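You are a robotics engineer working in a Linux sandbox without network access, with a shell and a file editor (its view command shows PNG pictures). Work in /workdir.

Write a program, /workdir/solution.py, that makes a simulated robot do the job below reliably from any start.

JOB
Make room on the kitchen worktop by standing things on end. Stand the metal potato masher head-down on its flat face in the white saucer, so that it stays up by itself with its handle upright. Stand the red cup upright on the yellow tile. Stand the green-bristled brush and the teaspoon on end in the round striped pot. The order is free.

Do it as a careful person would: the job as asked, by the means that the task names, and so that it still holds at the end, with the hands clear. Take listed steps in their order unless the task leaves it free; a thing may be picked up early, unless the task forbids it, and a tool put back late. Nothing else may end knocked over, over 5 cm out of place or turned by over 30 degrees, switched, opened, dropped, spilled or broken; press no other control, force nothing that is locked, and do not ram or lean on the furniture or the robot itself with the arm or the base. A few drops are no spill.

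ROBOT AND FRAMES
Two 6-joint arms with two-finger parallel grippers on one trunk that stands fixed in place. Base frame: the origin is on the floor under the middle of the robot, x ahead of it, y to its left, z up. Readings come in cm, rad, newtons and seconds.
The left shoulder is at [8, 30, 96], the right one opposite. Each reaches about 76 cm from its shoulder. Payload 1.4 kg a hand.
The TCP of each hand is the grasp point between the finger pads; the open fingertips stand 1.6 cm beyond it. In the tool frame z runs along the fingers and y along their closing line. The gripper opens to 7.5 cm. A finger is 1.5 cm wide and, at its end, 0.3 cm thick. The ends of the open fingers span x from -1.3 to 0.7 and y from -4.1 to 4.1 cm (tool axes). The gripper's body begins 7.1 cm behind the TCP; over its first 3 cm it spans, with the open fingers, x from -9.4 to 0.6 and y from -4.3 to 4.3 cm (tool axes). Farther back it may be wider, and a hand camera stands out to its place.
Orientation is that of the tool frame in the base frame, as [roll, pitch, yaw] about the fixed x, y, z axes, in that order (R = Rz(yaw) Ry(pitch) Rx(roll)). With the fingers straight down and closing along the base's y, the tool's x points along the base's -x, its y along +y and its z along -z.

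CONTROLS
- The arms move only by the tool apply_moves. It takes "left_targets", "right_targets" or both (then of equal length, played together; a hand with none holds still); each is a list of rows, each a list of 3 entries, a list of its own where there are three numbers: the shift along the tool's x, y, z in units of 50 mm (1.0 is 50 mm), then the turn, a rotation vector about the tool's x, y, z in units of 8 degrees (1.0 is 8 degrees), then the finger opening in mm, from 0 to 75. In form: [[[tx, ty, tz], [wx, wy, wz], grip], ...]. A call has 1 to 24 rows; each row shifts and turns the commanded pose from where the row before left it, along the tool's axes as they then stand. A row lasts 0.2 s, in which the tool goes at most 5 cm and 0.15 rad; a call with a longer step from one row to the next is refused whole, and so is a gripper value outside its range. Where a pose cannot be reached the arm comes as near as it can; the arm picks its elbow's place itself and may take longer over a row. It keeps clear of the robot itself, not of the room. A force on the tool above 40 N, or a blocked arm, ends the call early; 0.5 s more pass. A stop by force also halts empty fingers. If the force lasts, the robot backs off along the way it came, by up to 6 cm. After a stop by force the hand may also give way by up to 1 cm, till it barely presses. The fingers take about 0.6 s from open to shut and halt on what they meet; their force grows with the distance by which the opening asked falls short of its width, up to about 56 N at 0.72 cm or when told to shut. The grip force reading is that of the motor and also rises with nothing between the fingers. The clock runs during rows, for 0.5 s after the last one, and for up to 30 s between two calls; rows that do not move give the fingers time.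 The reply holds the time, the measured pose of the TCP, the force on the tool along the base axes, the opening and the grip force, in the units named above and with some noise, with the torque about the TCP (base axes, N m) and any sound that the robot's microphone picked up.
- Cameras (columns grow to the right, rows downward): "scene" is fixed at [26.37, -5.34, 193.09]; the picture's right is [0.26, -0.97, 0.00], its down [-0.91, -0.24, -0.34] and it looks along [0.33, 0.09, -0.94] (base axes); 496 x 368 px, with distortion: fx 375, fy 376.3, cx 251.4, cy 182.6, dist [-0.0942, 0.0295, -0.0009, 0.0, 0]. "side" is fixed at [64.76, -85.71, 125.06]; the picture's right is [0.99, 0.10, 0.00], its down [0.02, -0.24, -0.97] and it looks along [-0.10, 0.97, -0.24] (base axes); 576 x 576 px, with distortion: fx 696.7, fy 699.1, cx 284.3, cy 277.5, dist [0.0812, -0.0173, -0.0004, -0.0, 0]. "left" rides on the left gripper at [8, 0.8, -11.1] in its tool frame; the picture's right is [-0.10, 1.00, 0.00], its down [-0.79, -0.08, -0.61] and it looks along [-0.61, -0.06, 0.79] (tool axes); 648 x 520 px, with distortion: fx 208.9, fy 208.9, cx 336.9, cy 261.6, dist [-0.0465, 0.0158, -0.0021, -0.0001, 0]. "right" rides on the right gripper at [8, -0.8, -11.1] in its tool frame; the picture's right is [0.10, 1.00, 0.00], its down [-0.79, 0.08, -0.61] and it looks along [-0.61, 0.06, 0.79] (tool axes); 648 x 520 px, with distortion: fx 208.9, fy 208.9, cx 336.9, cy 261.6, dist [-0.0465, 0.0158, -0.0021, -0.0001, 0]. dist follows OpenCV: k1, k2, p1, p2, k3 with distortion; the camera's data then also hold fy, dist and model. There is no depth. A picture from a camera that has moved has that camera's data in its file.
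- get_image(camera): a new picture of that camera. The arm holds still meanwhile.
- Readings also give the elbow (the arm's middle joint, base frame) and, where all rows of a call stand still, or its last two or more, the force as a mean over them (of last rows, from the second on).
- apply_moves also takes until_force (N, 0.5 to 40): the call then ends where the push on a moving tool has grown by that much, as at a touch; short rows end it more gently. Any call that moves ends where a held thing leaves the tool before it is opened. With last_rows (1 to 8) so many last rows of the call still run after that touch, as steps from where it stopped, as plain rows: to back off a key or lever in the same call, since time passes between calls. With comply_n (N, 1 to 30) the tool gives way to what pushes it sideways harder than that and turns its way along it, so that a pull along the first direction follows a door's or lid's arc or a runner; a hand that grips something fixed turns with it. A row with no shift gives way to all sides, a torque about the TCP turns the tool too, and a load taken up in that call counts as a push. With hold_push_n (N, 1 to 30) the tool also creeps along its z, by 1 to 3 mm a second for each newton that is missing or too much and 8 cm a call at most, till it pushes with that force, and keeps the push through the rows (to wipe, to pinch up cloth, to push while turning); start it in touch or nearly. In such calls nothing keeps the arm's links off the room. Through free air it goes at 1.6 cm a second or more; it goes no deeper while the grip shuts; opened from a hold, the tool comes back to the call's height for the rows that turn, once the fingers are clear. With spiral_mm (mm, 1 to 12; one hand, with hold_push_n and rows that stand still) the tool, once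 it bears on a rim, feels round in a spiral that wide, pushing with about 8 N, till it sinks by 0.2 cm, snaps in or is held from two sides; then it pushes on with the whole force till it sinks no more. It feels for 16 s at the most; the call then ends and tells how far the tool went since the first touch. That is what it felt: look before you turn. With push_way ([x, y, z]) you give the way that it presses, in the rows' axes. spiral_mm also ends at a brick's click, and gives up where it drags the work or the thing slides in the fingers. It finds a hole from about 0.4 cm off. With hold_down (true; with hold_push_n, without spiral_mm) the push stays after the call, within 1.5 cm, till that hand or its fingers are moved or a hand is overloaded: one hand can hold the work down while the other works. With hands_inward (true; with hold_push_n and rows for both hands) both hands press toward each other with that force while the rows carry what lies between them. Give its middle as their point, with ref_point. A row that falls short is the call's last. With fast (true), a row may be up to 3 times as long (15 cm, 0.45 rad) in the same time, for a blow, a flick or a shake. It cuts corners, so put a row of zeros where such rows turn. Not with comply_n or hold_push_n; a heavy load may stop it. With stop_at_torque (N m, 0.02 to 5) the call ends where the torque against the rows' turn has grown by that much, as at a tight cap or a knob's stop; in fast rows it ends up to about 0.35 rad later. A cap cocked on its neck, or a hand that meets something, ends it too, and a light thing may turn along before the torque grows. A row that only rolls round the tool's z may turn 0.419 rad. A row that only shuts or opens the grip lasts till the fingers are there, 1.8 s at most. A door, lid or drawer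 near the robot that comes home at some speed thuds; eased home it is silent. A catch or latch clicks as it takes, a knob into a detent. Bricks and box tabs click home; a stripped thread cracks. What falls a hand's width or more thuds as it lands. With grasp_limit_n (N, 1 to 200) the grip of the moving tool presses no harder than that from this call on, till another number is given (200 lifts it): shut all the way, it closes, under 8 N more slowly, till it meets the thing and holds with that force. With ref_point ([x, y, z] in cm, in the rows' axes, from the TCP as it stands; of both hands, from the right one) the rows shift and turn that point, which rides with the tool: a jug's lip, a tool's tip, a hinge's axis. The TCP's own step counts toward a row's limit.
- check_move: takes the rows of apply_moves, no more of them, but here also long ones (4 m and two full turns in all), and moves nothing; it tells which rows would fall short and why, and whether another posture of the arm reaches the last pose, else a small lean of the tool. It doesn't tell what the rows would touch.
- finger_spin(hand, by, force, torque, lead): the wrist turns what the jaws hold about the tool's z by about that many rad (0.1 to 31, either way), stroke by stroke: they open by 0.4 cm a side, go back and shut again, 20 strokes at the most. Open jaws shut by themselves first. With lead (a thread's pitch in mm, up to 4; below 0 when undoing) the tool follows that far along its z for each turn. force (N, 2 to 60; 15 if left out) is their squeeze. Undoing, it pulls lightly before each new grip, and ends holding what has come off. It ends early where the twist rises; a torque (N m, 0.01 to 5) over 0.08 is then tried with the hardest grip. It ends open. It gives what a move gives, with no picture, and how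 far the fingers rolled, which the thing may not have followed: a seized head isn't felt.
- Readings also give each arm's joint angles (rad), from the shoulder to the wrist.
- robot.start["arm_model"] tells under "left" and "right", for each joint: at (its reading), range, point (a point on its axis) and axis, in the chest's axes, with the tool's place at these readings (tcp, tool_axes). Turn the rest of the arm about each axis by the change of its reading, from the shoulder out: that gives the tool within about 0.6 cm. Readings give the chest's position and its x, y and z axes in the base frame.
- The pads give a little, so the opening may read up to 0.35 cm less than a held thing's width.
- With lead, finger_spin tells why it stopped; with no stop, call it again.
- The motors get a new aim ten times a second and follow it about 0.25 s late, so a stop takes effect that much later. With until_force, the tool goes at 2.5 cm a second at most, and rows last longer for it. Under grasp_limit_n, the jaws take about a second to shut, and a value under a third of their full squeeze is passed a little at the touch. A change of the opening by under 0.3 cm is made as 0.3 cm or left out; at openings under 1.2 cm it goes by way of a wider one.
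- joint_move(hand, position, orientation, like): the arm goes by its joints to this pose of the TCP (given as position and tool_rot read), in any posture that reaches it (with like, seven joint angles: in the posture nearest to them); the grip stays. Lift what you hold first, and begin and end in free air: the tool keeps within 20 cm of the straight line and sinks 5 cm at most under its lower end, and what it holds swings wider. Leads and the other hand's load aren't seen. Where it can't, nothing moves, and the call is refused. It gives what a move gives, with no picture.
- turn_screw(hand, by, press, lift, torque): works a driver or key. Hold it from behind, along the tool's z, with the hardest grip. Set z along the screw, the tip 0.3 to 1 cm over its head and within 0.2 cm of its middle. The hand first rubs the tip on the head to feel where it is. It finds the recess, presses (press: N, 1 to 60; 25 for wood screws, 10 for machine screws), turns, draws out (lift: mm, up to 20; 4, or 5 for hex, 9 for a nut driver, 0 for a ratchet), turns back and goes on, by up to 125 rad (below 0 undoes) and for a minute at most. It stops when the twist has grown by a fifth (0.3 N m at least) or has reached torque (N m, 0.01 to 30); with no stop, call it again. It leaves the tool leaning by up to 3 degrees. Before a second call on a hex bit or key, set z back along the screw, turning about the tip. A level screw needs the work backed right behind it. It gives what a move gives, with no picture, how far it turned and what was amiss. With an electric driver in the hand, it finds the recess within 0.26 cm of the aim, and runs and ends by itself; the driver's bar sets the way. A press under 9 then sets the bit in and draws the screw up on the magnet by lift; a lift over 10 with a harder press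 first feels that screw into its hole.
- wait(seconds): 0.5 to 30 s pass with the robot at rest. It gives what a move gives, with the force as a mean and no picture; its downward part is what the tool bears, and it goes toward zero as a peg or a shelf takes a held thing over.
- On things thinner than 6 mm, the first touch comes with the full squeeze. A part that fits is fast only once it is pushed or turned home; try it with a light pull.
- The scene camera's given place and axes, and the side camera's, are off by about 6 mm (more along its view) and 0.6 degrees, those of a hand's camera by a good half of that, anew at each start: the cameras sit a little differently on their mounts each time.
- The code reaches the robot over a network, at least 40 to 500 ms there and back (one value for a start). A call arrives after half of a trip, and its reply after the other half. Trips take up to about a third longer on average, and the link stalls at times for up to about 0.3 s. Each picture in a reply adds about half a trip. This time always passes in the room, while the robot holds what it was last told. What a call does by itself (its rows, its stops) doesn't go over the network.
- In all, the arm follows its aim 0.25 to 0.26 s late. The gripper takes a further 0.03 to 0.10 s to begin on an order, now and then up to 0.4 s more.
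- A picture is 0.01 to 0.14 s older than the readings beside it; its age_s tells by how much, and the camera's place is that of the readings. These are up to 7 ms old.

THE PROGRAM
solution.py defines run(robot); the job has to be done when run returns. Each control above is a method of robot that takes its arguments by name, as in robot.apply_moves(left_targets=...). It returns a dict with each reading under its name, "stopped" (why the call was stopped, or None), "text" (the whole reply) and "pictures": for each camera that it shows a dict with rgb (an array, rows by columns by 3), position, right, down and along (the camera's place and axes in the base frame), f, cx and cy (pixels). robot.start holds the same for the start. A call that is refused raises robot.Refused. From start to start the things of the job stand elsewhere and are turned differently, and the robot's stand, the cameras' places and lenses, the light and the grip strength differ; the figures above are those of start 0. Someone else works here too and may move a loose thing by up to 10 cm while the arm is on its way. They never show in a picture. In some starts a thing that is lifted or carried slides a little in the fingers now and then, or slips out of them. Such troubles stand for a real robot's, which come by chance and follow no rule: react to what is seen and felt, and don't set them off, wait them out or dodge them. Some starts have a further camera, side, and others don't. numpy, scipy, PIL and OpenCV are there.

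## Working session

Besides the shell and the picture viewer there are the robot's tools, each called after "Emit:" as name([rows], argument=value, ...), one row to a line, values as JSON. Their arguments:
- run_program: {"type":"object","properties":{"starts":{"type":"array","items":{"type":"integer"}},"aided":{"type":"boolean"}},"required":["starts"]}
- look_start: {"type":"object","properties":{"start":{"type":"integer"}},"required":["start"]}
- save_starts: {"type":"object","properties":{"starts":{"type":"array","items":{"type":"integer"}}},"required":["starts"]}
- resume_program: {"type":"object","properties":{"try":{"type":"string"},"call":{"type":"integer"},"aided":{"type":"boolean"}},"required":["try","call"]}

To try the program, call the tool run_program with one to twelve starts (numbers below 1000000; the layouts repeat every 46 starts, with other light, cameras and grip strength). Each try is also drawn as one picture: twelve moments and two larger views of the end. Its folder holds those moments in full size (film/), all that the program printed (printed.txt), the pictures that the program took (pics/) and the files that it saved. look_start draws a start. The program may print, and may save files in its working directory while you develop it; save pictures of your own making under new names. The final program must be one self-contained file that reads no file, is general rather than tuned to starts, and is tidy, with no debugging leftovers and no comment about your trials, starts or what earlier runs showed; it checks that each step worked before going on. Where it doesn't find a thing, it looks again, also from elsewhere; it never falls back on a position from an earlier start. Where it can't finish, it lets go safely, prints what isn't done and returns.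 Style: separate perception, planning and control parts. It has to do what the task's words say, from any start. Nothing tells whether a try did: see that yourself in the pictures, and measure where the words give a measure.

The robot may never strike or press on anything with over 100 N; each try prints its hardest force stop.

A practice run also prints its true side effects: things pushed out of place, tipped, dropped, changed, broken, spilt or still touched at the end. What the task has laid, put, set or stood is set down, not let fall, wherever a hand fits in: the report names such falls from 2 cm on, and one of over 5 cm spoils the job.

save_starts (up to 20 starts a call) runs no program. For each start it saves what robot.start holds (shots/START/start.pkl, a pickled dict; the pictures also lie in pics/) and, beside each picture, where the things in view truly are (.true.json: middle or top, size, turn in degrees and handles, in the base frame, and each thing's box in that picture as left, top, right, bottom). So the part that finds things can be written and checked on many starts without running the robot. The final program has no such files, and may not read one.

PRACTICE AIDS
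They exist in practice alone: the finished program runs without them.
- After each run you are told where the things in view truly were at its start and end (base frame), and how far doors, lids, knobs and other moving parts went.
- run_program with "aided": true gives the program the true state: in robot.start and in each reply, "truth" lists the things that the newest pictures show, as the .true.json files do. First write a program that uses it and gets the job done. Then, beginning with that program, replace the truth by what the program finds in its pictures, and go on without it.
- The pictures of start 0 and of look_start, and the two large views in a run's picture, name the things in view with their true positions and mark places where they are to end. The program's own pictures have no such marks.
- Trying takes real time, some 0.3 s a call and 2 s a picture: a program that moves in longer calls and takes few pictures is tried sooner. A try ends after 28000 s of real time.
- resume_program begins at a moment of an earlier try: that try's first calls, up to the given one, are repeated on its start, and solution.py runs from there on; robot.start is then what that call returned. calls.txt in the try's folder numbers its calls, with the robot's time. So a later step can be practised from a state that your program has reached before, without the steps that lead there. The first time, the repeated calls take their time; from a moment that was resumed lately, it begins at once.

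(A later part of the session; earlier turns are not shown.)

```bash
cd /workdir; cat src/p7*.py
```

```text
# ======================================================================
# Planning: free space, routes and viewpoints
# ======================================================================

class Space:
    """Where one arm can go, as things stand."""

    FAR = 1e3
    # Boxes around the fixed kitchen, from the hob's front knob: the worktop, the hob, its
    # knobs and grates, what stands along the wall, the boiler, the tap and the side counter.
    KITCHEN = np.array([((-14.7, -FAR, -FAR), (FAR, FAR, 0)), ((-7.3, -5.3, -FAR), (FAR, FAR, 0.8)),
                        ((-1.8, -1.8, -FAR), (FAR, 1.8, 3.6)), ((-5, 7, -FAR), (FAR, FAR, 6)),
                        ((30, -FAR, -FAR), (FAR, FAR, FAR)), ((8, -FAR, 40), (FAR, FAR, FAR)),
                        ((16, -FAR, -FAR), (FAR, -86, FAR)), ((-FAR, -FAR, -FAR), (FAR, -101, FAR))])
    TRUNK = np.array([((-FAR, -FAR, -FAR), (12, FAR, 99))])
    UNSEEN = np.array([((28, -FAR, -FAR), (FAR, FAR, 104)), ((48, -FAR, -FAR), (FAR, FAR, FAR)),
                       ((-FAR, -FAR, -FAR), (FAR, -62, FAR))])
    PADDING = np.where(np.arange(len(Body.RADII)) < len(Body.RADII) + Body.FINGERS.start, 0.8, 0)
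    BRUSH_IN_POT = np.array([((-8, -8, 9), (8, 8, 22))])
    MARGIN, STEP, HIGH_UP = 3.0, 1.5, 30.0
    # The gap and the shelter that a route is to keep, from the best down to what will do.
    MARGINS = ((MARGIN, 8), (MARGIN, 5), (MARGIN, -FAR), (MARGIN / 2.5, -FAR))

    def __init__(self, eyes, hand, other_balls=None):
        world = eyes.world
        self.eyes, self.hand, self.arm = eyes, hand, eyes.calibration.arms[hand]
        self.things = [thing for thing in world.standing() if not thing.stowed]
        self.load = next((thing for thing in world.loose if thing.hand == hand), None)
        self.other = eyes.balls(opposite(hand)) if other_balls is None else other_balls
        self.other_radii = np.resize(Body.RADII, len(self.other))
        boxes = [self.TRUNK]
        if world.hob.pose is not None:
            boxes.append(self.KITCHEN + origin(world.hob.pose))
        if any(thing.pose is None for thing in (world.hob, world.masher, world.pot)):
            boxes.append(self.UNSEEN)
        if world.brush.stowed:
            boxes.append(self.BRUSH_IN_POT + origin(world.pot.pose))
        self.boxes = np.concatenate(boxes)
        self.random = np.random.default_rng(0)

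    def room(self, points, ignore=()):
        """Distance from points to the nearest obstacle, the other arm included."""
        flat = points.reshape(-1, 3).astype(np.float32)
        axes = np.ascontiguousarray(flat.T)
        gaps = np.full(len(flat), self.FAR, np.float32)
        for low, high in self.boxes[..., None].astype(np.float32):
            gaps = np.minimum(gaps, np.maximum(low - axes, axes - high).max(0))

        def near(cloud, reach):
            low, high = np.float32([cloud.min(0) - reach, cloud.max(0) + reach])[..., None]
            return np.flatnonzero(((axes > low) & (axes < high)).all(0))

        for thing in self.things:
            if thing not in ignore:
                some = near(thing.points(), 9)
                local = apply(inverse(thing.pose).astype(np.float32), flat[some])
                gaps[some] = np.minimum(gaps[some], thing.shape.distance(local))
        close = near(self.other, 14)
        for some in (close[run] for run in batches(len(close), 4000)):
            to_balls = cdist(flat[some], self.other) - self.other_radii
            gaps[some] = np.minimum(gaps[some], to_balls.min(1) - 2)
        return gaps.reshape(points.shape[:-1])

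    def clearance(self, q, opening, ignore=()):
        """Least gap around the arm."""
        gaps = self.room(Body.centres(self.arm.links(q), opening), ignore) - Body.RADII - self.PADDING
        return np.where(self.arm.leeway(q) > -0.03, gaps.min(-1), -self.FAR)

    def _margins(self, q, opening):
        """For each posture, the least gap around arm and load, and the load's shelter.

        That is its distance from where a slip would lose it: over the edge, or high up.
        """
        gaps, shelter = self.clearance(q, opening), np.full(len(q), self.FAR)
        if self.load:
            points = apply(self.arm.tool(q) @ self.load.grasp, self.load.shape.hull)
            gaps = np.minimum(gaps, self.room(points).min(1))
            shelter = np.minimum(points[..., 0].mean(1) - self.eyes.world.bare()[0, 0],
                                 WORKTOP + self.HIGH_UP - points[..., 2].min(1))
        return np.c_[gaps, shelter]

    def _free(self, start, goal, opening, least):
        """Whether a straight path in joint space keeps margins, which may narrow toward its ends."""
        path = subdivide(start, goal, lambda q: Body.centres(self.arm.links(q), opening), self.STEP)
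        margins = self._margins(path, opening)
        growth = np.outer(np.arange(len(path)), (0.05, 0)) - (0.3, 1.0)
        wanted = np.minimum(margins[0] + growth, margins[-1] + growth[::-1])
        return np.all(margins >= np.minimum(wanted, least))

    def _escapes(self, q):
        """Postures with the tool raised, or drawn back toward the shoulder."""
        tool = self.arm.tool(q)
        inward = unit((self.arm.base - origin(tool)) * (1, 1, 0))
        back, up = grid((0, 6, 13), (0, 4, 9, 16))
        tools = shift(back[1:, None] * inward + up[1:, None] * UP) @ tool
        return self.arm.within_limits(self.arm.joints(tools), self.arm.ELBOW_IN_TRANSIT)

    def _stops(self, start, goal, opening):
        """Free postures scattered around the straight path, the nearest first."""
        shares, scales = self.random.uniform((0, 0.05), (1, 0.8), (1500, 2)).T[..., None]
        stops = start + shares * (goal - start) + scales * self.random.normal(size=(1500, 6))
        stops = stops[(self.arm.leeway(stops) > 0.05) & (stops[:, 2] > self.arm.ELBOW_IN_TRANSIT)]
        stops = stops[self._margins(stops, opening)[:, 0] > self.MARGIN]
        weights = np.array([2, 2, 1.5, 1, 1, 0.5])
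        stops = stops[np.argsort(cdist(stops * weights, np.array([start, goal]) * weights).sum(1))]
        escapes = np.stack([self._escapes(start), self._escapes(goal)], 1).reshape(-1, 6)
        escapes = escapes[self._margins(escapes, opening)[:, 0] > self.MARGIN / 2]
        return np.concatenate([stops[:6], escapes, stops[6:40], stops[40::6]])

    def route(self, start, goal, opening):
        """Corners of a short free path in joint space, or None.

        Stops that can be reached from either end are collected until two of them can be joined.
        """
        if self._free(start, goal, opening, self.MARGINS[0]):
            return [goal]
        stops = self._stops(start, goal, opening)
        shelter = self._margins(np.array([start, goal, *stops]), opening)[:, 1]
        for least in self.MARGINS:
            trees = [[start]], [[goal]]
            for stop in stops[shelter[2:] >= min(*shelter[:2], least[1])]:
                links = [next((branch for branch in tree[:6]
                               if self._free(branch[-1], stop, opening, least)), None)
                         for tree in trees]
                if links[0] and links[1]:
                    return links[0][1:] + [stop] + links[1][::-1]
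                for tree, link in zip(trees, links):
                    if link:
                        tree.insert(1, link + [stop])
        return None

    def viewpoints(self, points, direction, screens, unlike=()):
        """Postures whose camera sees the points, best first.

        Good ones are close, lie in the direction from the points and differ from those in unlike.
        """
        q, tools = self.eyes.postures[self.hand]
        cameras = tools @ self.eyes.calibration.mount(self.hand)
        lens = self.eyes.lenses[self.hand]
        clear = cv2.erode(np.float32(~lens.hidden), np.ones((25, 25)), borderValue=0)
        shown = sample(clear, lens.pixels(apply(inverse(cameras), points))) > 0.5
        q, cameras, shown = (a[shown.mean(1) > 0.6] for a in (q, cameras, shown))
        eye = origin(cameras)[:, None]
        for some in batches(len(q), 500):
            rays = unit(points - eye[some])
            own = Body.centres(self.arm.links(q[some]), 7.5)[:, Body.LINKS]
            shown[some] &= ~overlaps(rays, own - eye[some], Body.RADII[Body.LINKS] + 0.5)
            shown[some] &= ~overlaps(rays, self.other - eye[some], self.other_radii + 0.3)
        for centre, radius in screens:
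            shown &= in_sight(points - eye, (centre - eye), radius)
        toward = eye[:, 0] - points.mean(0)
        cost = np.maximum(np.linalg.norm(toward, axis=1), 20) * (2 - unit(toward) @ unit(direction))
        cost += 250 * (1 - shown.mean(1)) + 2 * np.abs(q - self.eyes.motion.joints[self.hand]).max(1)
        for earlier in unlike:
            cost += 40 * np.exp(-np.sum((q - earlier) ** 2, 1) / 1.5)
        q = q[np.argsort(cost)[:1500]]
        return q[self.clearance(q, 7.5) > self.MARGIN]


# ======================================================================
# Planning: grasps and placements
# ======================================================================

APPROACH, LIFT, RETREAT = 7.0, 3.0, 6.0


@dataclass
class Hold:
    """Ways to grip a thing, with the width that the fingers must pass and a cost.

    tools are the tool's poses in the thing's frame before the fingers shut, seated after.
    Holds of one kind end up seated alike.
    """
    tools: np.ndarray
    seated: np.ndarray
    width: np.ndarray
    cost: np.ndarray
    kind: np.ndarray

    def __getitem__(self, index):
        return Hold(*(values[index] for values in vars(self).values()))

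    def cheapest(self):
        """The cheapest possible hold of each kind."""
        order = ranked(self.cost)
        return self[order[np.sort(np.unique(self.kind[order], return_index=True)[1])]]


def ranked(cost):
    """The numbers of the finite costs, lowest first."""
    return np.argsort(cost)[:np.isfinite(cost).sum()]


def strain(arm, q, least=0.012):
    """A cost that grows toward the joints' ends, and is infinite below the least leeway."""
    leeway = arm.leeway(q)
    return np.where(leeway > least, 1.5 * np.clip(1 - leeway / 0.3, 0, 1) ** 2, np.inf)


def crowding(gap, least, at_a_pinch=0.0):
    """A cost that grows as a gap narrows. Below the least it is high, a little further infinite."""
    cost = 2 * np.maximum(1 - (gap - least) / 1.2, 0) ** 2 + 6 * (gap < least)
    return np.where(gap >= least - at_a_pinch, cost, np.inf)


def withdrawn(tools, rise=0.0):
    """Where the open hand goes to get clear: back along its fingers, or partly upward."""
    return shift(rise * UP) @ tools @ shift(0, 0, rise - RETREAT)


def spread_for(width):
    """The opening with which the fingers pass over a width."""
    return np.minimum(width + 2.0, 7.5)


def pinches(thing, places, closings, slants, depth=0.0):
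    """Holds at places (x, y, z, width, cost), from all round each closing direction.

    closings turn the closing line from the thing's y about its z. slants (a level swing and a dip
    in degrees, and a cost) set that line askew, which the fingers straighten out as they shut.
    The place comes to lie depth beyond the TCP, or as much more as the worktop demands.
    """
    places, slants = np.array(places, float), np.array(slants) * (DEG, DEG, 1)
    p, closing, angle, s = grid(range(len(places)), np.array(closings) * DEG,
                                np.arange(0, 360, 5) * DEG, range(len(slants)))
    swing, dip, slant_cost = slants[s].T
    width = np.ceil(4 * (places[p, 3] + 1.5 * np.abs(np.sin(swing))) / np.cos(swing)) / 4
    aimed = turn("z", closing) @ turn("y", angle)
    up = thing.pose[2, :3]
    turns = swing[:, None] * up, dip[:, None] * np.cross(aimed[:, :3, 1], up)
    tools = (screw(np.c_[places[p, :3], turns[0]]) @ screw(np.c_[0 * turns[1], turns[1]])) @ aimed
    height, down, aslant = (thing.pose @ tools)[:, 2, [3, 2, 1]].T * np.c_[[1, -1, 1]]
    tip_z, tip_radius = Body.FINGER[0, 1:]
    missing = WORKTOP + tip_radius + np.abs(aslant) * (width + 1) / 2 - height
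    depths = np.maximum(depth, tip_z + missing / np.maximum(down, 0.1))
    back = shift(0, 0, -depths)
    hold = Hold(tools @ back, shift(places[p, :3]) @ aimed @ back, width,
                places[p, 4] + slant_cost, np.arange(len(p)) // len(slants))
    return hold[(depths < 1.5) & (down > -0.1)]


def holds(world, thing):
    """All ways to grip a thing as it lies or stands now."""
    if thing is world.cup:
        return pinches(thing, [(0, 0, 3.8, 6.2, 0), (0, 0, 4.5, 6.2, 0.2), (0, 0, 5.1, 6.4, 0.8)],
                       range(0, 360, 15), [(0, 0, 0)], 0.2)
    slants = [(swing, dip, (swing / 18) ** 2 + (dip / 4.5) ** 2)
              for swing in range(-40, 41, 10) for dip in (-8, -4, 0, 4, 8)]
    if thing is world.masher:
        places = [(0, 0, z, 1.6, abs(z - 16) / 10) for z in np.arange(11, 23, 1.5)]
        if thing.pose[2, 2] > 0.7:
            return pinches(thing, places, (0, 180), [(a, 0, (a / 25) ** 2) for a in range(-30, 31, 6)])
        return pinches(thing, places, (90, 270) if abs(thing.pose[2, 1]) > 0.7 else (0, 180), slants)
    if thing is world.brush:
        places = [(x, 0, 0.55, 1.9, 0) for x in (-7, -5, -4, -3, -1, 1)]
        places += [(2.2, 0, 0.55, 2.3, 0), (3.6, 0, 0.55, 3.4, 0.3), (5.2, 0, 0.55, 3.4, 0.5)]
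        hold = pinches(thing, places, (0, 180), slants)
        # Slanted fingers would jam on the shoulder between handle and head.
        return hold[(hold.width < 3.3) | (np.abs(hold.tools[:, 0, 1]) < 0.2)]
    places = [(-5.5, 0, 0.18, 0.7, 0.8), (-4.7, 0, 0.27, 0.7, 0.3), (-4, 0, 0.35, 0.7, 0),
              (-3.2, 0, 0.5, 0.7, 0), (-2.4, 0, 0.63, 0.7, 0), (0, 0, 1.0, 0.45, 0.5)]
    return pinches(thing, places, (0, 180), slants)


def pick_costs(space, thing, poses, hold):
    """What it costs an arm to approach, grip and lift a thing at poses, one for each hold."""
    tools = poses @ hold.tools
    stops = [tools @ shift(0, 0, -back) for back in (0, 2.5, APPROACH)] + [shift(LIFT * UP) @ tools]
    q = space.arm.joints(np.stack(stops, 1))
    cost = strain(space.arm, q).max(1)
    for width in np.unique(hold.width[np.isfinite(cost)]):
        some = np.flatnonzero((hold.width == width) & np.isfinite(cost))
        opening = spread_for(width)
        into_thing = hold.tools[some] @ inverse(tools[some])
        balls = apply(into_thing[:, None], Body.centres(space.arm.links(q[some, :2]), opening))
        to_thing = thing.shape.distance(balls) - Body.RADII - space.PADDING
        # Judged a little higher too, since the fingertips may touch the worktop.
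        raised = space.arm.joints(shift(0.9 * UP) @ tools[some])
        cost[some] += crowding(space.clearance(raised, opening, ignore=[thing]), 0.3, 0.3)
        cost[some] += crowding(space.clearance(q[some, 0], opening, ignore=[thing]), -0.6) / 10
        cost[some] += crowding(space.clearance(q[some, 2], 7.5, ignore=[thing]), 1.0, 0.6) / 2
        cost[some] += crowding(to_thing.min((1, 2)), 0.1) / 2
        swung = apply(tools[some] @ inverse(hold.seated[some]), thing.shape.hull[:12])
        swung[..., 2] = np.maximum(swung[..., 2], WORKTOP + 2)
        cost[some] += crowding(space.room(swung, ignore=[thing]).min(1), -0.5)
    return cost


@dataclass
class Berth:
    """Where a thing is to stand on a base. It comes in from above, and is checked at some stops.

    At the end it is pressed down a little, and the hand may rise as it leaves. stances are its
    upright poses, with costs. Each of the variants is an offset and a lean along the hand's
    heading, a height to let go at, and a cost.
    """
    base: Thing
    floor: float
    stops: tuple
    press: float
    stances: list
    variants: np.ndarray
    rise: float = 0.0

    @property
    def centre(self):
        return origin(self.base.pose) + self.floor * UP

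    def placements(self, thing, hold):
        """Tool poses that set a thing down here: the holds' numbers, the poses and the costs."""
        numbers, tools, costs = [], [], []
        heading, variant = grid(np.arange(-100, 101, 8) * DEG, range(len(self.variants)))
        aside, lean, height, cost = self.variants[variant].T
        for stance, stance_cost in self.stances:
            points = apply(stance, thing.shape.hull)
            foot = points[points[:, 2] < points[:, 2].min() + 0.5]
            low, high = foot.min(0), foot.max(0)
            held = shift(-np.r_[(low + high)[:2] / 2, low[2]]) @ stance @ hold.seated
            forward = held[:, :3, 2] * (1, 1, 0) - 0.01 * held[:, :3, 0]
            facing_ahead = turn("z", -np.arctan2(forward[:, 1], forward[:, 0]))
            raised = height + np.abs(np.sin(lean)) * (high - low)[:2].min() / 2
            spots = shift(self.centre) @ turn("z", heading) @ shift(aside, 0, raised) @ turn("y", lean)
            fitting = np.flatnonzero(held[:, 2, 2] < 0.2)
            tools.append((spots @ (facing_ahead @ held)[fitting, None]).reshape(-1, 4, 4))
            numbers.append(np.repeat(fitting, len(spots)))
            costs.append(np.tile(cost + stance_cost, len(fitting)))
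        return np.concatenate(numbers), np.concatenate(tools), np.concatenate(costs)


def berth(world, thing):
    """Where the job wants a thing."""
    upright = [(np.eye(4), 0)]
    if thing is world.masher:
        return Berth(world.saucer, world.SAUCER_FLOOR, (6.0, 2.0), 0.6, upright,
                     np.array([(-0.15, 0, 0, 0)]))
    if thing is world.cup:
        aside, lean = grid((0, -0.8, -1.5, -2.1), np.arange(-12, 7, 3) * DEG)
        return Berth(world.tile, world.TILE_TOP, (LIFT,), 1.3, upright,
                     np.c_[aside, lean, 0 * lean, aside ** 2 + 15 * np.abs(lean)], 4.0)
    # The spoon is to lean away from the hand, which leaves the near side to the brush.
    ends, best_aside, best_lean = ((0, 1), 0.7, 6 * DEG) if thing is world.spoon else ((1.5, 0), -0.7, 0)
    stances = [(turn("y", side * 90 * DEG), cost) for side, cost in zip((1, -1), ends)]
    aside, lean, height = grid((-0.7, 0, 0.7), np.array([-6, 0, 6]) * DEG, (0.2, 0.8, 1.4))
    cost = np.abs(aside - best_aside) + 5 * np.abs(lean - best_lean) + 1.5 * height
    return Berth(world.pot, world.POT_FLOOR, (world.POT_RIM + 1.5, world.POT_RIM - 4), 0, stances,
                 np.c_[aside, lean, height, cost])


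@dataclass
class Layby:
    """Poses on the bare worktop, with costs, in which a thing may be laid down for a new grip."""
    poses: np.ndarray
    costs: np.ndarray
    base, centre, stops, press, rise = None, WORKTOP * UP, (LIFT,), 0.4, 0.0

    def placements(self, thing, hold):
        numbers, spots = grid(np.arange(len(hold.cost)), np.arange(len(self.poses)))
        return numbers, self.poses[spots] @ hold.seated[numbers], self.costs[spots]


def best_placements(space, thing, place, hold, near=None):
    """The holds with which an arm can set a thing down, cheapest first, and their tool poses.

    An arm that holds it already, in the posture near, makes do with narrower margins.
    """
    leeway, gap = (0.012, 0.3) if near is None else (-0.028, 0)
    found = []
    for some in batches(len(hold.cost), 30):
        numbers, tools, cost = place.placements(thing, hold[some])
        q = space.arm.joints(tools)
        cost = cost + hold.cost[some[numbers]] + 0.3 * np.abs(q[:, 4:]).sum(1)
        cost += strain(space.arm, q, leeway)
        if near is not None:
            cost += 2 * np.abs(q - near).max(1)
        fit = np.isfinite(cost)
        found.append((some[numbers[fit]], tools[fit], cost[fit]))
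    numbers, tools, cost = map(np.concatenate, zip(*found))
    opening = spread_for(hold.width.min(initial=7.5))

    def along(some, rises):
        """The cost of the way in and out for some placements."""
        path = shift(rises[:, None] * UP) @ tools[some, None]
        q = space.arm.joints(np.concatenate([path, withdrawn(tools[some, None], place.rise)], 1))
        points = apply(path @ inverse(hold.seated[numbers[some], None]), thing.shape.hull[:20])
        points[..., 2] = np.maximum(points[..., 2], place.centre[2] + 1.5)
        gaps = space.clearance(q, opening, ignore=[thing]).min(1)
        return (strain(space.arm, q, leeway).max(1) + crowding(gaps, gap, 0.6)
                + crowding(space.room(points, ignore=[thing]).min((1, 2)), gap - 0.1))

    total = np.full(len(cost), np.inf)
    hopeful = ranked(cost)
    lift = 0.9 * (place.base is None)
    for some in (hopeful[run] for run in batches(len(hopeful), 500)):
        if len(some) and cost[some[0]] < total.min() + 1.5:
            total[some] = cost[some] + along(some, np.array([lift]))
    some = ranked(total)[:700]
    total = cost[some] + along(some, np.linspace(lift, place.stops[0], int(place.stops[0] // 3) + 1))
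    order = ranked(total)
    order = order[np.sort(np.unique(numbers[some[order]], return_index=True)[1])]
    return replace(hold[numbers[some[order]]], cost=total[order]), tools[some[order]]


@dataclass
class Plan:
    """One hand takes a thing with a hold and sets it down at a place."""
    hand: str
    hold: Hold
    place: object


class Planner:
    """Chooses hand and hold for a thing. It may go by way of a layby, for a better grip."""

    DETOUR = 2.5

    def __init__(self, eyes, rests):
        self.eyes, self.world, self.rests = eyes, eyes.world, rests
        self.random = np.random.default_rng(0)

    def _spaces(self):
        """Each arm's free space while the other one rests."""
        arms = self.eyes.calibration.arms
        return [Space(self.eyes, hand, Body.centres(arms[other].links(self.rests[other]), 7.5))
                for hand, other in zip(HANDS, HANDS[::-1])]

    def _free_poses(self, thing, rest, count, room=2.5):
        """Poses on the bare worktop with room around a thing; tight ones cost more."""
        low, high = self.world.bare()
        places = self.random.uniform(low, high, (count, 2))
        poses = shift(*places.T, WORKTOP) @ turn("z", self.random.uniform(-np.pi, np.pi, count)) @ rest
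        points = apply(poses, thing.shape.hull)
        inside = np.minimum(points[..., :2] - low, high - points[..., :2]).min(1)
        gaps = [other.shape.distance(apply(inverse(other.pose), points)).min(1)
                for other in self.world.standing() if other is not thing]
        costs = crowding(np.min(gaps, 0), room - 1.3) + np.clip(1 - (inside[:, 0] - room) / 4, 0, 1)
        free = (inside.min(1) > room) & np.isfinite(costs)
        return poses[free], costs[free]

    def _layby(self, thing, hold, spaces):
        """The poses from which a thing can best be taken to its berth."""
        poses, risks = self._free_poses(thing, thing.nearest_rest(), 8000)
        costs = np.full(len(poses), np.inf)
        for space in spaces:
            good = best_placements(space, thing, berth(self.world, thing), hold.cheapest())[0][:25]
            for n, cost in enumerate(good.cost):
                picks = pick_costs(space, thing, poses, good[np.full(len(poses), n)])
                costs = np.minimum(costs, picks + cost + risks)
        best = ranked(costs)[:1000]
        return Layby(poses[best], costs[best] + self.DETOUR)

    def anywhere(self, thing):
        """A layby for a held thing that can't go where it should.

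        Failing its rests, a flat thing may be laid on its edge. As a last resort a thing is let
        go of as it hangs in the fingers, where it has room to topple.
        """
        ways = [(rest, 4 * n, 2.5) for n, rest in enumerate(thing.shape.rests)]
        if thing in (self.world.spoon, self.world.brush):
            ways += [(thing.grounded(turn("x", roll * DEG)), 6, 4) for roll in (-90, -45, 45, 90)]
        ways += [(thing.grounded(tool @ thing.grasp), 20, 7)
                 for tool in tool_pose(np.zeros(3), 0, np.arange(0, 91, 15) * DEG)]
        found = [self._free_poses(thing, rest, 2000, room) for rest, _, room in ways]
        return Layby(np.concatenate([poses for poses, _ in found]),
                     np.concatenate([cost + 2 * risks for (_, cost, _), (_, risks) in zip(ways, found)]))

    def plans(self, thing, may_detour):
        """Plans for a thing, cheapest first."""
        hold, spaces = holds(self.world, thing), self._spaces()
        for miss in thing.misses:
            hold.cost = hold.cost + 2 * np.exp(-offset(hold.tools, miss) / 3)
        picks = [replace(hold, cost=hold.cost + pick_costs(space, thing, thing.pose, hold)).cheapest()
                 for space in spaces]

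        def toward(place):
            found = [best_placements(space, thing, place, pick)[0] for space, pick in zip(spaces, picks)]
            return [Plan(hand, good[n], place) for hand, good in zip(HANDS, found)
                    for n in range(len(good.cost))]

        plans = toward(berth(self.world, thing))
        if not plans or may_detour and min(plan.hold.cost for plan in plans) > 2 * self.DETOUR:
            plans += toward(self._layby(thing, hold, spaces))
        return sorted(plans, key=lambda plan: plan.hold.cost)
```

```bash
cd /workdir; cat src/p8*.py src/p9*.py
```

```text
# ======================================================================
# Control: moving the arms and the fingers
# ======================================================================

class Motion:
    """Moves the arms, in terms of their joint readings, and works the fingers.

    aim and opening are what is commanded, joints and width what is read. The joints trail
    their command by their friction; sense is the way in which each one last went.
    """

    ROWS, ROW_LIMITS = 24, (4.5, 0.14)
    FRICTION, REVERSAL, MOST_LAG = np.array([3.5, 10, 7, 6, 5, 4.5]) / 1000, 0.006, 0.06

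    def __init__(self, robot):
        self.robot = robot
        self.arms = {hand: Arm(hand) for hand in HANDS}
        self.joints, self.width = {}, {}
        self.aim = self._read(robot.start)
        self.opening = {hand: 7.5 for hand in HANDS}
        self.sense = {hand: np.zeros(6) for hand in HANDS}

    def _read(self, reply):
        poses = {}
        for hand in HANDS:
            poses[hand] = shift(reply[hand + "_position"])
            poses[hand][:3, :3] = Rotation.from_euler("xyz", reply[hand + "_tool_rot"]).as_matrix()
            self.joints[hand] = self.arms[hand].joints(poses[hand])
            self.width[hand] = reply[hand + "_grip_width"]
        return poses

    def _play(self, hand, poses, openings):
        """One call, with a row for each pose."""
        steps = unscrew(inverse(np.concatenate([[self.aim[hand]], poses[:-1]])) @ poses)
        rows = [[(step[:3] / 5).tolist(), (step[3:] / (8 * DEG)).tolist(), 10 * float(opening)]
                for step, opening in zip(steps, np.broadcast_to(openings, len(steps)))]
        try:
            reply = self.robot.apply_moves(**{hand + "_targets": rows})
        except self.robot.Refused as refusal:
            raise Setback(f"a move was refused: {refusal}") from refusal
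        read = self._read(reply)
        note("move", hand, poses[-1], rows[-1][2], reply)
        self.opening[hand] = rows[-1][2] / 10
        stop = "a pose is out of reach" if "out of reach" in reply["text"] else reply["stopped"]
        self.aim[hand] = read[hand] if stop else poses[-1]
        if stop:
            self.sense[hand] = np.zeros(6)
            raise Setback(f"the {hand} arm was stopped: {stop}")

    def _commands(self, hand, path):
        """What to command so that the joints follow a dense path from where they are."""
        arm, senses = self.arms[hand], [self.sense[hand]]
        for step in np.diff([self.joints[hand], *path], axis=0):
            senses.append(np.clip(senses[-1] + step / self.REVERSAL, -1, 1))
        self.sense[hand] = senses[-1]
        aimed = arm.joints(self.aim[hand])
        lag = np.clip(aimed - self.joints[hand], -self.MOST_LAG, self.MOST_LAG)
        commands = path + lag + self.FRICTION * (np.array(senses[1:]) - senses[0])
        return arm.within_limits(np.array([aimed, *commands]))

    def follow(self, hand, path, pace):
        """Go along a dense path of postures, easing in and out."""
        commands = self._commands(hand, path)
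        poses = self.arms[hand].tool(commands)
        steps = np.linalg.norm(unscrew(inverse(poses[:-1]) @ poses[1:]).reshape(-1, 2, 3), axis=2)
        marks = np.r_[0, np.cumsum(np.max(steps / self.ROW_LIMITS, axis=1) / pace + 1e-6)]
        calls = int(marks[-1] // (self.ROWS - 3)) + 1
        rows = np.arange(int(marks[-1] / calls) + 3)
        shares = np.cumsum(np.minimum(3, 1 + np.minimum(rows, rows[::-1])))
        for call in range(calls):
            at = marks[-1] * (call + shares / shares[-1]) / calls
            postures = np.stack([np.interp(at, marks, joint) for joint in commands.T], 1)
            self._play(hand, self.arms[hand].tool(postures), self.opening[hand])

    def travel(self, hand, corners, pace=1.0):
        """Go straight in joint space from corner to corner."""
        for corner in corners:
            self.follow(hand, np.linspace(self.joints[hand], corner, 41)[1:], pace)

    def miss(self, hand, q):
        return offset(*self.arms[hand].tool([q, self.joints[hand]]))

    def rests_at(self, hand, q):
        """Whether an arm, found at these joint readings, has stood still since its last ones."""
        still = self.miss(hand, q) < 0.35
        if not still:
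            self.joints[hand] = q
        return still

    def holds_something(self, hand):
        return self.opening[hand] == 0 and self.width[hand] > 0.05

    def _fingers(self, hand, openings):
        self._play(hand, np.tile(self.aim[hand], (len(openings), 1, 1)), openings)

    def grip(self, hand):
        """Close in slowly, then squeeze."""
        self._fingers(hand, [*np.arange(self.opening[hand], 0.9, -0.5)[1:], 0, 0])

    def release(self, hand, opening):
        """Ease the squeeze, then open slowly."""
        first = min(max(self.width[hand], 0.9) + 0.3, opening)
        self._fingers(hand, [*np.arange(first, opening - 0.3, 0.6), opening, opening])


class Handler:
    """Picks things up and sets them down, watching as it goes."""

    PACE_WITH_LOAD, PACE_NEAR = 0.6, 0.25
    CLOSE, BLOCKED, MOST_REAIM = 0.25, 1.3, 2.2
    ASIDE, PARTED, NUDGE = 4.0, 5.0, 0.55
    MOST_LEANS = np.array([2.5, 2.5, 5, 5]) * DEG

    def __init__(self, motion, eyes):
        self.motion, self.eyes, self.world = motion, eyes, eyes.world
        self.rests = {hand: arm.joints(tool_pose([30, 47 * arm.side, 113], 35 * DEG * arm.side, 45 * DEG))
                      for hand, arm in motion.arms.items()}

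    def arm(self, hand):
        return self.eyes.calibration.arms[hand]

    def go(self, hand, q):
        """Travel along a free route. An empty hand opens on the way."""
        space = Space(self.eyes, hand)
        if not space.load:
            self.motion.opening[hand] = 7.5
        route = space.route(self.motion.joints[hand], q, self.motion.width[hand] if space.load else 7.5)
        if route is None:
            raise Setback(f"no free way for the {hand} arm")
        self.motion.travel(hand, route, self.PACE_WITH_LOAD if space.load else 1.0)

    def rest(self, hand):
        if self.motion.miss(hand, self.rests[hand]) > 3:
            self.go(hand, self.rests[hand])

    def clear_away(self, hand):
        """Take an arm to its rest, as far as it will go."""
        for _ in range(2):
            with contextlib.suppress(Setback):
                self.rest(hand)

    def unfold(self, hand):
        """Raise a hand from where it starts, in front of the worktop, and take it to its rest."""
        arm, height = self.motion.arms[hand], max(100, self.motion.aim[hand][2, 3])
        raised = arm.within_limits(arm.joints(tool_pose([29, 30 * arm.side, height], 0, 0)))
        with contextlib.suppress(Setback):
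            self.motion.travel(hand, [raised, self.rests[hand]])
        self.clear_away(hand)

    def glide(self, hand, goal, corrections=0):
        """Move the tool straight to a pose; gives how far it stays off."""
        start = self.eyes.tool(hand)
        shares = np.linspace(0, 1, 21)[1:, None]
        path = self.arm(hand).joints(start @ screw(shares * unscrew(inverse(start) @ goal)))
        if offset(start, goal) > self.CLOSE:
            self.motion.follow(hand, path, self.PACE_NEAR)
        for _ in range(corrections):
            if self.CLOSE < self.motion.miss(hand, path[-1]) < 2 * self.BLOCKED:
                self.motion.follow(hand, path[-1:], self.PACE_NEAR)
        return offset(self.eyes.tool(hand), goal)

    def reach(self, hand, goal, corrections=1):
        if self.glide(hand, goal, corrections) > self.BLOCKED:
            raise Setback(f"the {hand} hand does not get to where it should")

    def watch(self, hand, points, direction, screens=(), keep_off=None, unlike=()):
        """Bring a hand's camera to where it sees the points; false if there is no way."""
        space = Space(self.eyes, hand, keep_off)
        for q in space.viewpoints(points, direction, screens, unlike)[:4]:
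            with contextlib.suppress(Setback):
                self.go(hand, q)
                return True
        return False

    def _sight(self, thing, planned, cameras):
        """Look at a thing that is about to be gripped."""
        self.eyes.look(cameras, thing)
        if thing.lost or thing.moved(planned) > 1.2:
            raise Setback(f"the {thing.name} is not where it was")

    def pick(self, hand, thing, hold):
        planned, opening = thing.pose, spread_for(hold.width)
        self.rest(opposite(hand))
        self.go(hand, self.arm(hand).joints(planned @ hold.tools @ shift(0, 0, -APPROACH)))
        self._sight(thing, planned, [hand, "scene"])
        self.motion.opening[hand] = opening
        try:
            self.reach(hand, thing.pose @ hold.tools @ shift(0, 0, -2.5))
            self._sight(thing, planned, [hand])
            self.reach(hand, thing.pose @ hold.tools, 2)
            self.motion.grip(hand)
            note("gripped", thing.name, hand, self.motion.width[hand], self.eyes.tool(hand), inverse(hold.seated))
            if not self.motion.holds_something(hand) or self.motion.width[hand] > opening - 0.4:
                raise Setback(f"the fingers did not close on the {thing.name}")
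        except Setback:
            thing.misses += [hold.tools] * (not thing.lost)
            thing.lose()
            self.back_off(hand, opening)
            raise
        error = between_pads(inverse(self.eyes.tool(hand)) @ thing.pose @ hold.tools)
        thing.hand, thing.grasp = hand, error @ inverse(hold.seated)
        self.glide(hand, shift(LIFT * UP) @ self.eyes.tool(hand), 1)

    def back_off(self, hand, opening, rise=0.0):
        self.motion.release(hand, opening)
        self.glide(hand, withdrawn(self.eyes.tool(hand), rise))

    def placement(self, thing, place):
        """The tool pose with which to set the held thing down, or None."""
        hand, other = thing.hand, opposite(thing.hand)
        seated = inverse(thing.grasp)[None]
        hold = Hold(seated, seated, np.array([self.motion.width[hand]]), np.zeros(1), np.zeros(1))
        rest = Body.centres(self.arm(other).links(self.rests[other]), 7.5)
        tools = best_placements(Space(self.eyes, hand, rest), thing, place, hold,
                                self.motion.joints[hand])[1]
        return tools[0] if len(tools) else None

    def _watch_placing(self, thing, down, heights):
        """Bring the free hand's camera to see a placing from the side, the foot above all.

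        Gives its picture of the background, taken with the thing drawn back.
        """
        hand, other = thing.hand, opposite(thing.hand)
        path = np.array([shift(height * UP) @ down for height in (*heights, 0)])
        back = withdrawn(path)
        balls = Body.centres(self.arm(hand).links(self.arm(hand).joints(np.r_[path, back])), 3.0)
        points = apply(path @ thing.grasp, thing.shape.hull[:10]).reshape(-1, 3)
        points = np.r_[points[self.world.above_rim(points)],
                       ring(3.5, 0, 10)[0] + thing.foot(path[0] @ thing.grasp)]
        side = unit(np.cross(down[:3, 2], UP) + 0.01 * Y)
        side *= np.sign(side @ (self.arm(other).base - origin(down)))
        self.watch(other, points, side + 0.5 * UP, self.world.screens(thing), balls.reshape(-1, 3))
        self.glide(hand, path[0] @ shift(0, 0, -self.ASIDE))
        backdrop = self.eyes.picture(other)
        self.glide(hand, path[0])
        return backdrop

    def _check_placing(self, thing, place, cameras, backdrop):
        """Look at a held thing and at its base."""
        hand = thing.hand
        if not self.motion.holds_something(hand):
            raise Setback(f"the {thing.name} is no longer in the hand")
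        views = self.eyes.look(cameras, place.base)
        if backdrop:
            self.world.follow_grasp(thing, views[:2], backdrop, self.eyes.tool(hand), self.motion.width[hand])
        if place.base and place.base.lost:
            raise Setback(f"the {place.base.name} is not where it was")

    def _line_up(self, thing, place, down, backdrop):
        """Bring a held thing down stop by stop over its place; gives the tool's pose for the end."""
        hand, aim = thing.hand, down
        stance = shift(-place.centre) @ down @ thing.grasp
        cameras = [opposite(hand), hand] if backdrop else [hand]
        for n, height in enumerate(place.stops):
            if n:
                self.reach(hand, shift(height * UP) @ aim)
            self._check_placing(thing, place, cameras + ["scene"] * (n == 0), backdrop)
            aim = thing.lined_up(aim @ thing.grasp, shift(place.centre) @ stance) @ inverse(thing.grasp)
            if offset(aim, down) > self.MOST_REAIM:
                raise Setback(f"the {thing.name} or its place has shifted")
            self.reach(hand, shift(height * UP) @ aim, 1 + (n == 0))
        return aim

    def put(self, thing, place, down):
        """Carry a thing to a place and set it down there, with the tool at about the pose down."""
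        hand = thing.hand
        hover = shift(place.stops[0] * UP) @ down
        if offset(self.eyes.tool(hand), hover) > 5:
            self.rest(opposite(hand))
        self.go(hand, self.arm(hand).joints(hover))
        try:
            backdrop = None if thing is self.world.cup else self._watch_placing(thing, down, place.stops)
            aim = shift(-place.press * UP) @ self._line_up(thing, place, down, backdrop)
            if place.base is self.world.pot:
                self._sink(thing, aim, place.stops[-1])
            else:
                self.glide(hand, aim)
        except Setback:
            if self.motion.holds_something(hand):
                tool = self.eyes.tool(hand)
                self.glide(hand, shift(max(hover[2, 3] - tool[2, 3], 0) * UP) @ tool)
            raise
        if place.base is self.world.saucer:
            self._balance(thing, place, backdrop)
        self.let_go(thing, place.rise)

    def _sink(self, thing, down, height):
        """Lower a thing from a height to the pot's floor.

        Where it lands on what is in there, it is swung about the mouth and tried beside that.
        """
        hand, space = thing.hand, Space(self.eyes, thing.hand)
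        mouth = self.world.pot.pose @ shift(self.world.POT_RIM * UP)
        tilts = np.r_[[0 * UP], ring(12 * DEG, 0, 6)[0][[1, 4, 0, 3, 2, 5]], [0 * UP]]
        for tilt, slack in zip(tilts, np.linspace(1.2, 2.6, len(tilts))):
            swing = mouth @ screw(np.r_[0, 0, 0, tilt]) @ inverse(mouth)
            above, below = swing @ shift(height * UP) @ down, swing @ down
            q = self.arm(hand).joints(np.array([above, below]))
            if tilt.any() and space.clearance(q, self.motion.width[hand]).min() < 0:
                continue
            self.glide(hand, above)
            self.glide(hand, below, 1)
            note("sink", self.eyes.tool(hand)[2, 3] - below[2, 3])
            if self.eyes.tool(hand)[2, 3] - below[2, 3] < slack:
                return
            self.glide(hand, above)
        raise Setback(f"the {thing.name} does not go down into the pot")

    def _balance(self, thing, place, backdrop):
        """Part the fingers to see if a thing stands upright by itself.

        One that leans has a corner on the saucer's wall, and is moved the way that it leans.
        """
        hand = thing.hand
        for most_lean in self.MOST_LEANS:
            spot = origin(self.eyes.tool(hand) @ thing.grasp)
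            self.motion.release(hand, self.PARTED)
            pose = self.world.stance(thing, self.eyes.look([hand, opposite(hand)]), backdrop)
            lean = pose[:3, 2] * (1, 1, 0)
            note("lean", lean, pose.copy())
            if np.linalg.norm(lean) < most_lean:
                return
            pose[:2, 3] = spot[:2]
            tool, seat = self.eyes.tool(hand), pose @ inverse(thing.grasp)
            self.glide(hand, tool @ between_pads(inverse(tool) @ seat), 1)
            self.motion.grip(hand)
            if not self.motion.holds_something(hand):
                raise Setback(f"the {thing.name} has tipped over")
            thing.grasp = between_pads(inverse(self.eyes.tool(hand)) @ seat) @ thing.grasp
            down = shift(self.NUDGE * unit(lean)) @ levelled(pose) @ inverse(thing.grasp)
            self.glide(hand, shift(place.stops[-1] * UP) @ down, 2)
            self.glide(hand, shift(-place.press * UP) @ down)

    def let_go(self, thing, rise=0.0):
        hand = thing.hand
        thing.pose = self.eyes.tool(hand) @ thing.grasp
        note("release", thing.name, thing.pose)
        self.world.set_down(thing)
        self.back_off(hand, spread_for(max(self.motion.width[hand], 0.7)), rise)


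# ======================================================================
# The job
# ======================================================================

class Job:
    """Surveys the worktop, then stands each thing in its place until all are seen there."""

    ROUNDS, ATTEMPTS, SEARCHES = 2, 14, 8
    # For each look of the survey: the middle of a patch of worktop, and the way to the camera.
    SURVEY = (((60, 15), (-1, 1, 1)), ((45, 15), (-0.3, 0, 1)), ((65, -5), (-1, 0, 0.5)),
              ((50, 0), (-1, -0.5, 1)), ((75, 10), (-1, 0, 0.3)))

    def __init__(self, robot):
        self.motion = Motion(robot)
        self.eyes = Eyes(robot, self.motion)
        self.world = self.eyes.world
        self.handler = Handler(self.motion, self.eyes)
        self.planner = Planner(self.eyes, self.handler.rests)
        self.things = [self.world.masher, self.world.cup, self.world.spoon, self.world.brush]
        self.visited = {hand: [] for hand in HANDS}
        self.attempts, self.searches = collections.Counter(), collections.Counter()
        self.random = np.random.default_rng(0)

    def view_from(self, hand, centre, radius, direction):
        """Take a hand to a new viewpoint on a patch of the worktop."""
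        patch = np.r_[ring(radius, WORKTOP, 8)[0], ring(radius / 3, WORKTOP, 3)[0]] + [*centre, 0]
        if self.handler.watch(hand, patch, direction, self.world.screens(), unlike=self.visited[hand]):
            self.visited[hand].append(self.motion.joints[hand])

    def survey(self):
        """Calibrate and find the things, from pictures taken all around."""
        for hand in HANDS:
            self.handler.unfold(hand)
        self.eyes.picture("scene")
        for hand, arm in self.motion.arms.items():
            mirror = np.array([1, arm.side, 1])
            self.eyes.picture(hand)
            for centre, direction in self.SURVEY:
                self.view_from(hand, centre * mirror[:2], 12, direction * mirror)
                self.eyes.picture(hand)
            self.handler.clear_away(hand)
        self.eyes.calibrate()

    def seek(self, thing):
        """Look for a lost thing from more and more places, mostly about where it was."""
        self.visited = {hand: [] for hand in HANDS}
        while thing.lost:
            self.searches[thing] += 1
            if self.searches[thing] > self.SEARCHES:
                raise Setback(f"the {thing.name} is not to be found")
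            centre, radius = self.random.uniform((45, -25), (70, 25)), 12
            if thing.pose is not None and self.searches[thing] % 3:
                centre, radius = thing.pose[:2, 3], 8
            free = [hand for hand in HANDS if not any(held.hand == hand for held in self.things)]
            hand = free[int(centre[1] + self.random.normal(0, 10) < 0) % len(free)]
            self.view_from(hand, centre, radius, UP + self.random.normal(size=3) / 3)
            self.eyes.look([hand], thing)
            self.handler.rest(hand)
            if thing.lost:
                self.eyes.look(["scene"], thing)
        self.searches[thing] = 0

    def take(self, thing):
        """Pick a thing up; gives the place that the grip was chosen for."""
        plans = self.planner.plans(thing, may_detour=self.attempts[thing] < self.ATTEMPTS - 3)
        if not plans:
            self.attempts[thing] += 2
            raise Setback(f"no way to take the {thing.name}")
        plan = plans[0]
        note("plan", thing.name, plan.hand, plan.hold, plan.place.base is not None)
        self.handler.pick(plan.hand, thing, plan.hold)
        return plan.place

    def put(self, thing, *places):
        """Set a held thing down at the first of the places that it can get to."""
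        for place in places:
            down = self.handler.placement(thing, place)
            if down is not None:
                return self.handler.put(thing, place, down)
        raise Setback(f"the {thing.name} can't be set down as it sits in the hand")

    def move(self, thing):
        """Take a thing to its berth, or to a layby from which it can get there."""
        goal = berth(self.world, thing)
        for needed in (self.world.hob, goal.base, thing):
            self.seek(needed)
        if self.world.in_place(thing):
            return
        place = goal if thing.hand else self.take(thing)
        hand = thing.hand
        self.put(thing, place, self.planner.anywhere(thing))
        self.eyes.look([hand, opposite(hand), "scene"], thing, goal.base)

    def recover(self):
        """After a setback: see to a hand that has lost its load, clear the view and look anew."""
        for thing in self.things:
            if thing.hand and not self.motion.holds_something(thing.hand):
                hand = thing.hand
                with contextlib.suppress(Setback):
                    self.handler.let_go(thing)
                if not thing.stowed:
                    thing.lose()
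                self.eyes.look([hand, "scene"], thing)
        if not any(thing.hand for thing in self.things):
            self.park()

    def park(self):
        for hand in HANDS:
            self.handler.clear_away(hand)
        self.eyes.look(["scene"])

    def give_up(self, thing):
        """Get rid of a held thing safely."""
        for _ in range(3):
            if thing.hand:
                try:
                    self.put(thing, self.planner.anywhere(thing))
                except Setback:
                    self.recover()
        if thing.hand:
            tool = self.eyes.tool(thing.hand)
            height = thing.foot(tool @ thing.grasp)[2] - WORKTOP
            with contextlib.suppress(Setback):
                self.handler.glide(thing.hand, shift(-height * UP) @ tool)
            with contextlib.suppress(Setback):
                self.handler.let_go(thing)

    def due(self):
        """The things that are still to be moved, a held one first."""
        things = [thing for thing in self.things if not self.world.in_place(thing)
                  and self.attempts[thing] < self.ATTEMPTS and self.searches[thing] <= self.SEARCHES]
        return sorted(things, key=lambda thing: not thing.hand)

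    def attempt(self, thing):
        self.attempts[thing] += 1
        try:
            self.move(thing)
        except Setback as setback:
            print(f"Setback: {setback}.")
            note("setback", str(setback))
            self.recover()
        if thing not in self.due():
            self.give_up(thing)
        if not self.due():
            self.park()

    def run(self):
        """What can't be done in the first round may be possible once the rest is out of the way."""
        self.survey()
        for _ in range(self.ROUNDS):
            self.attempts.clear()
            self.searches.clear()
            while self.due():
                self.attempt(self.due()[0])
        undone = [thing.name for thing in self.things if not self.world.in_place(thing)]
        print("Not done: " + ", ".join(undone) if undone else "All four things stand in their places.")


def run(robot):
    Job(robot).run()
```

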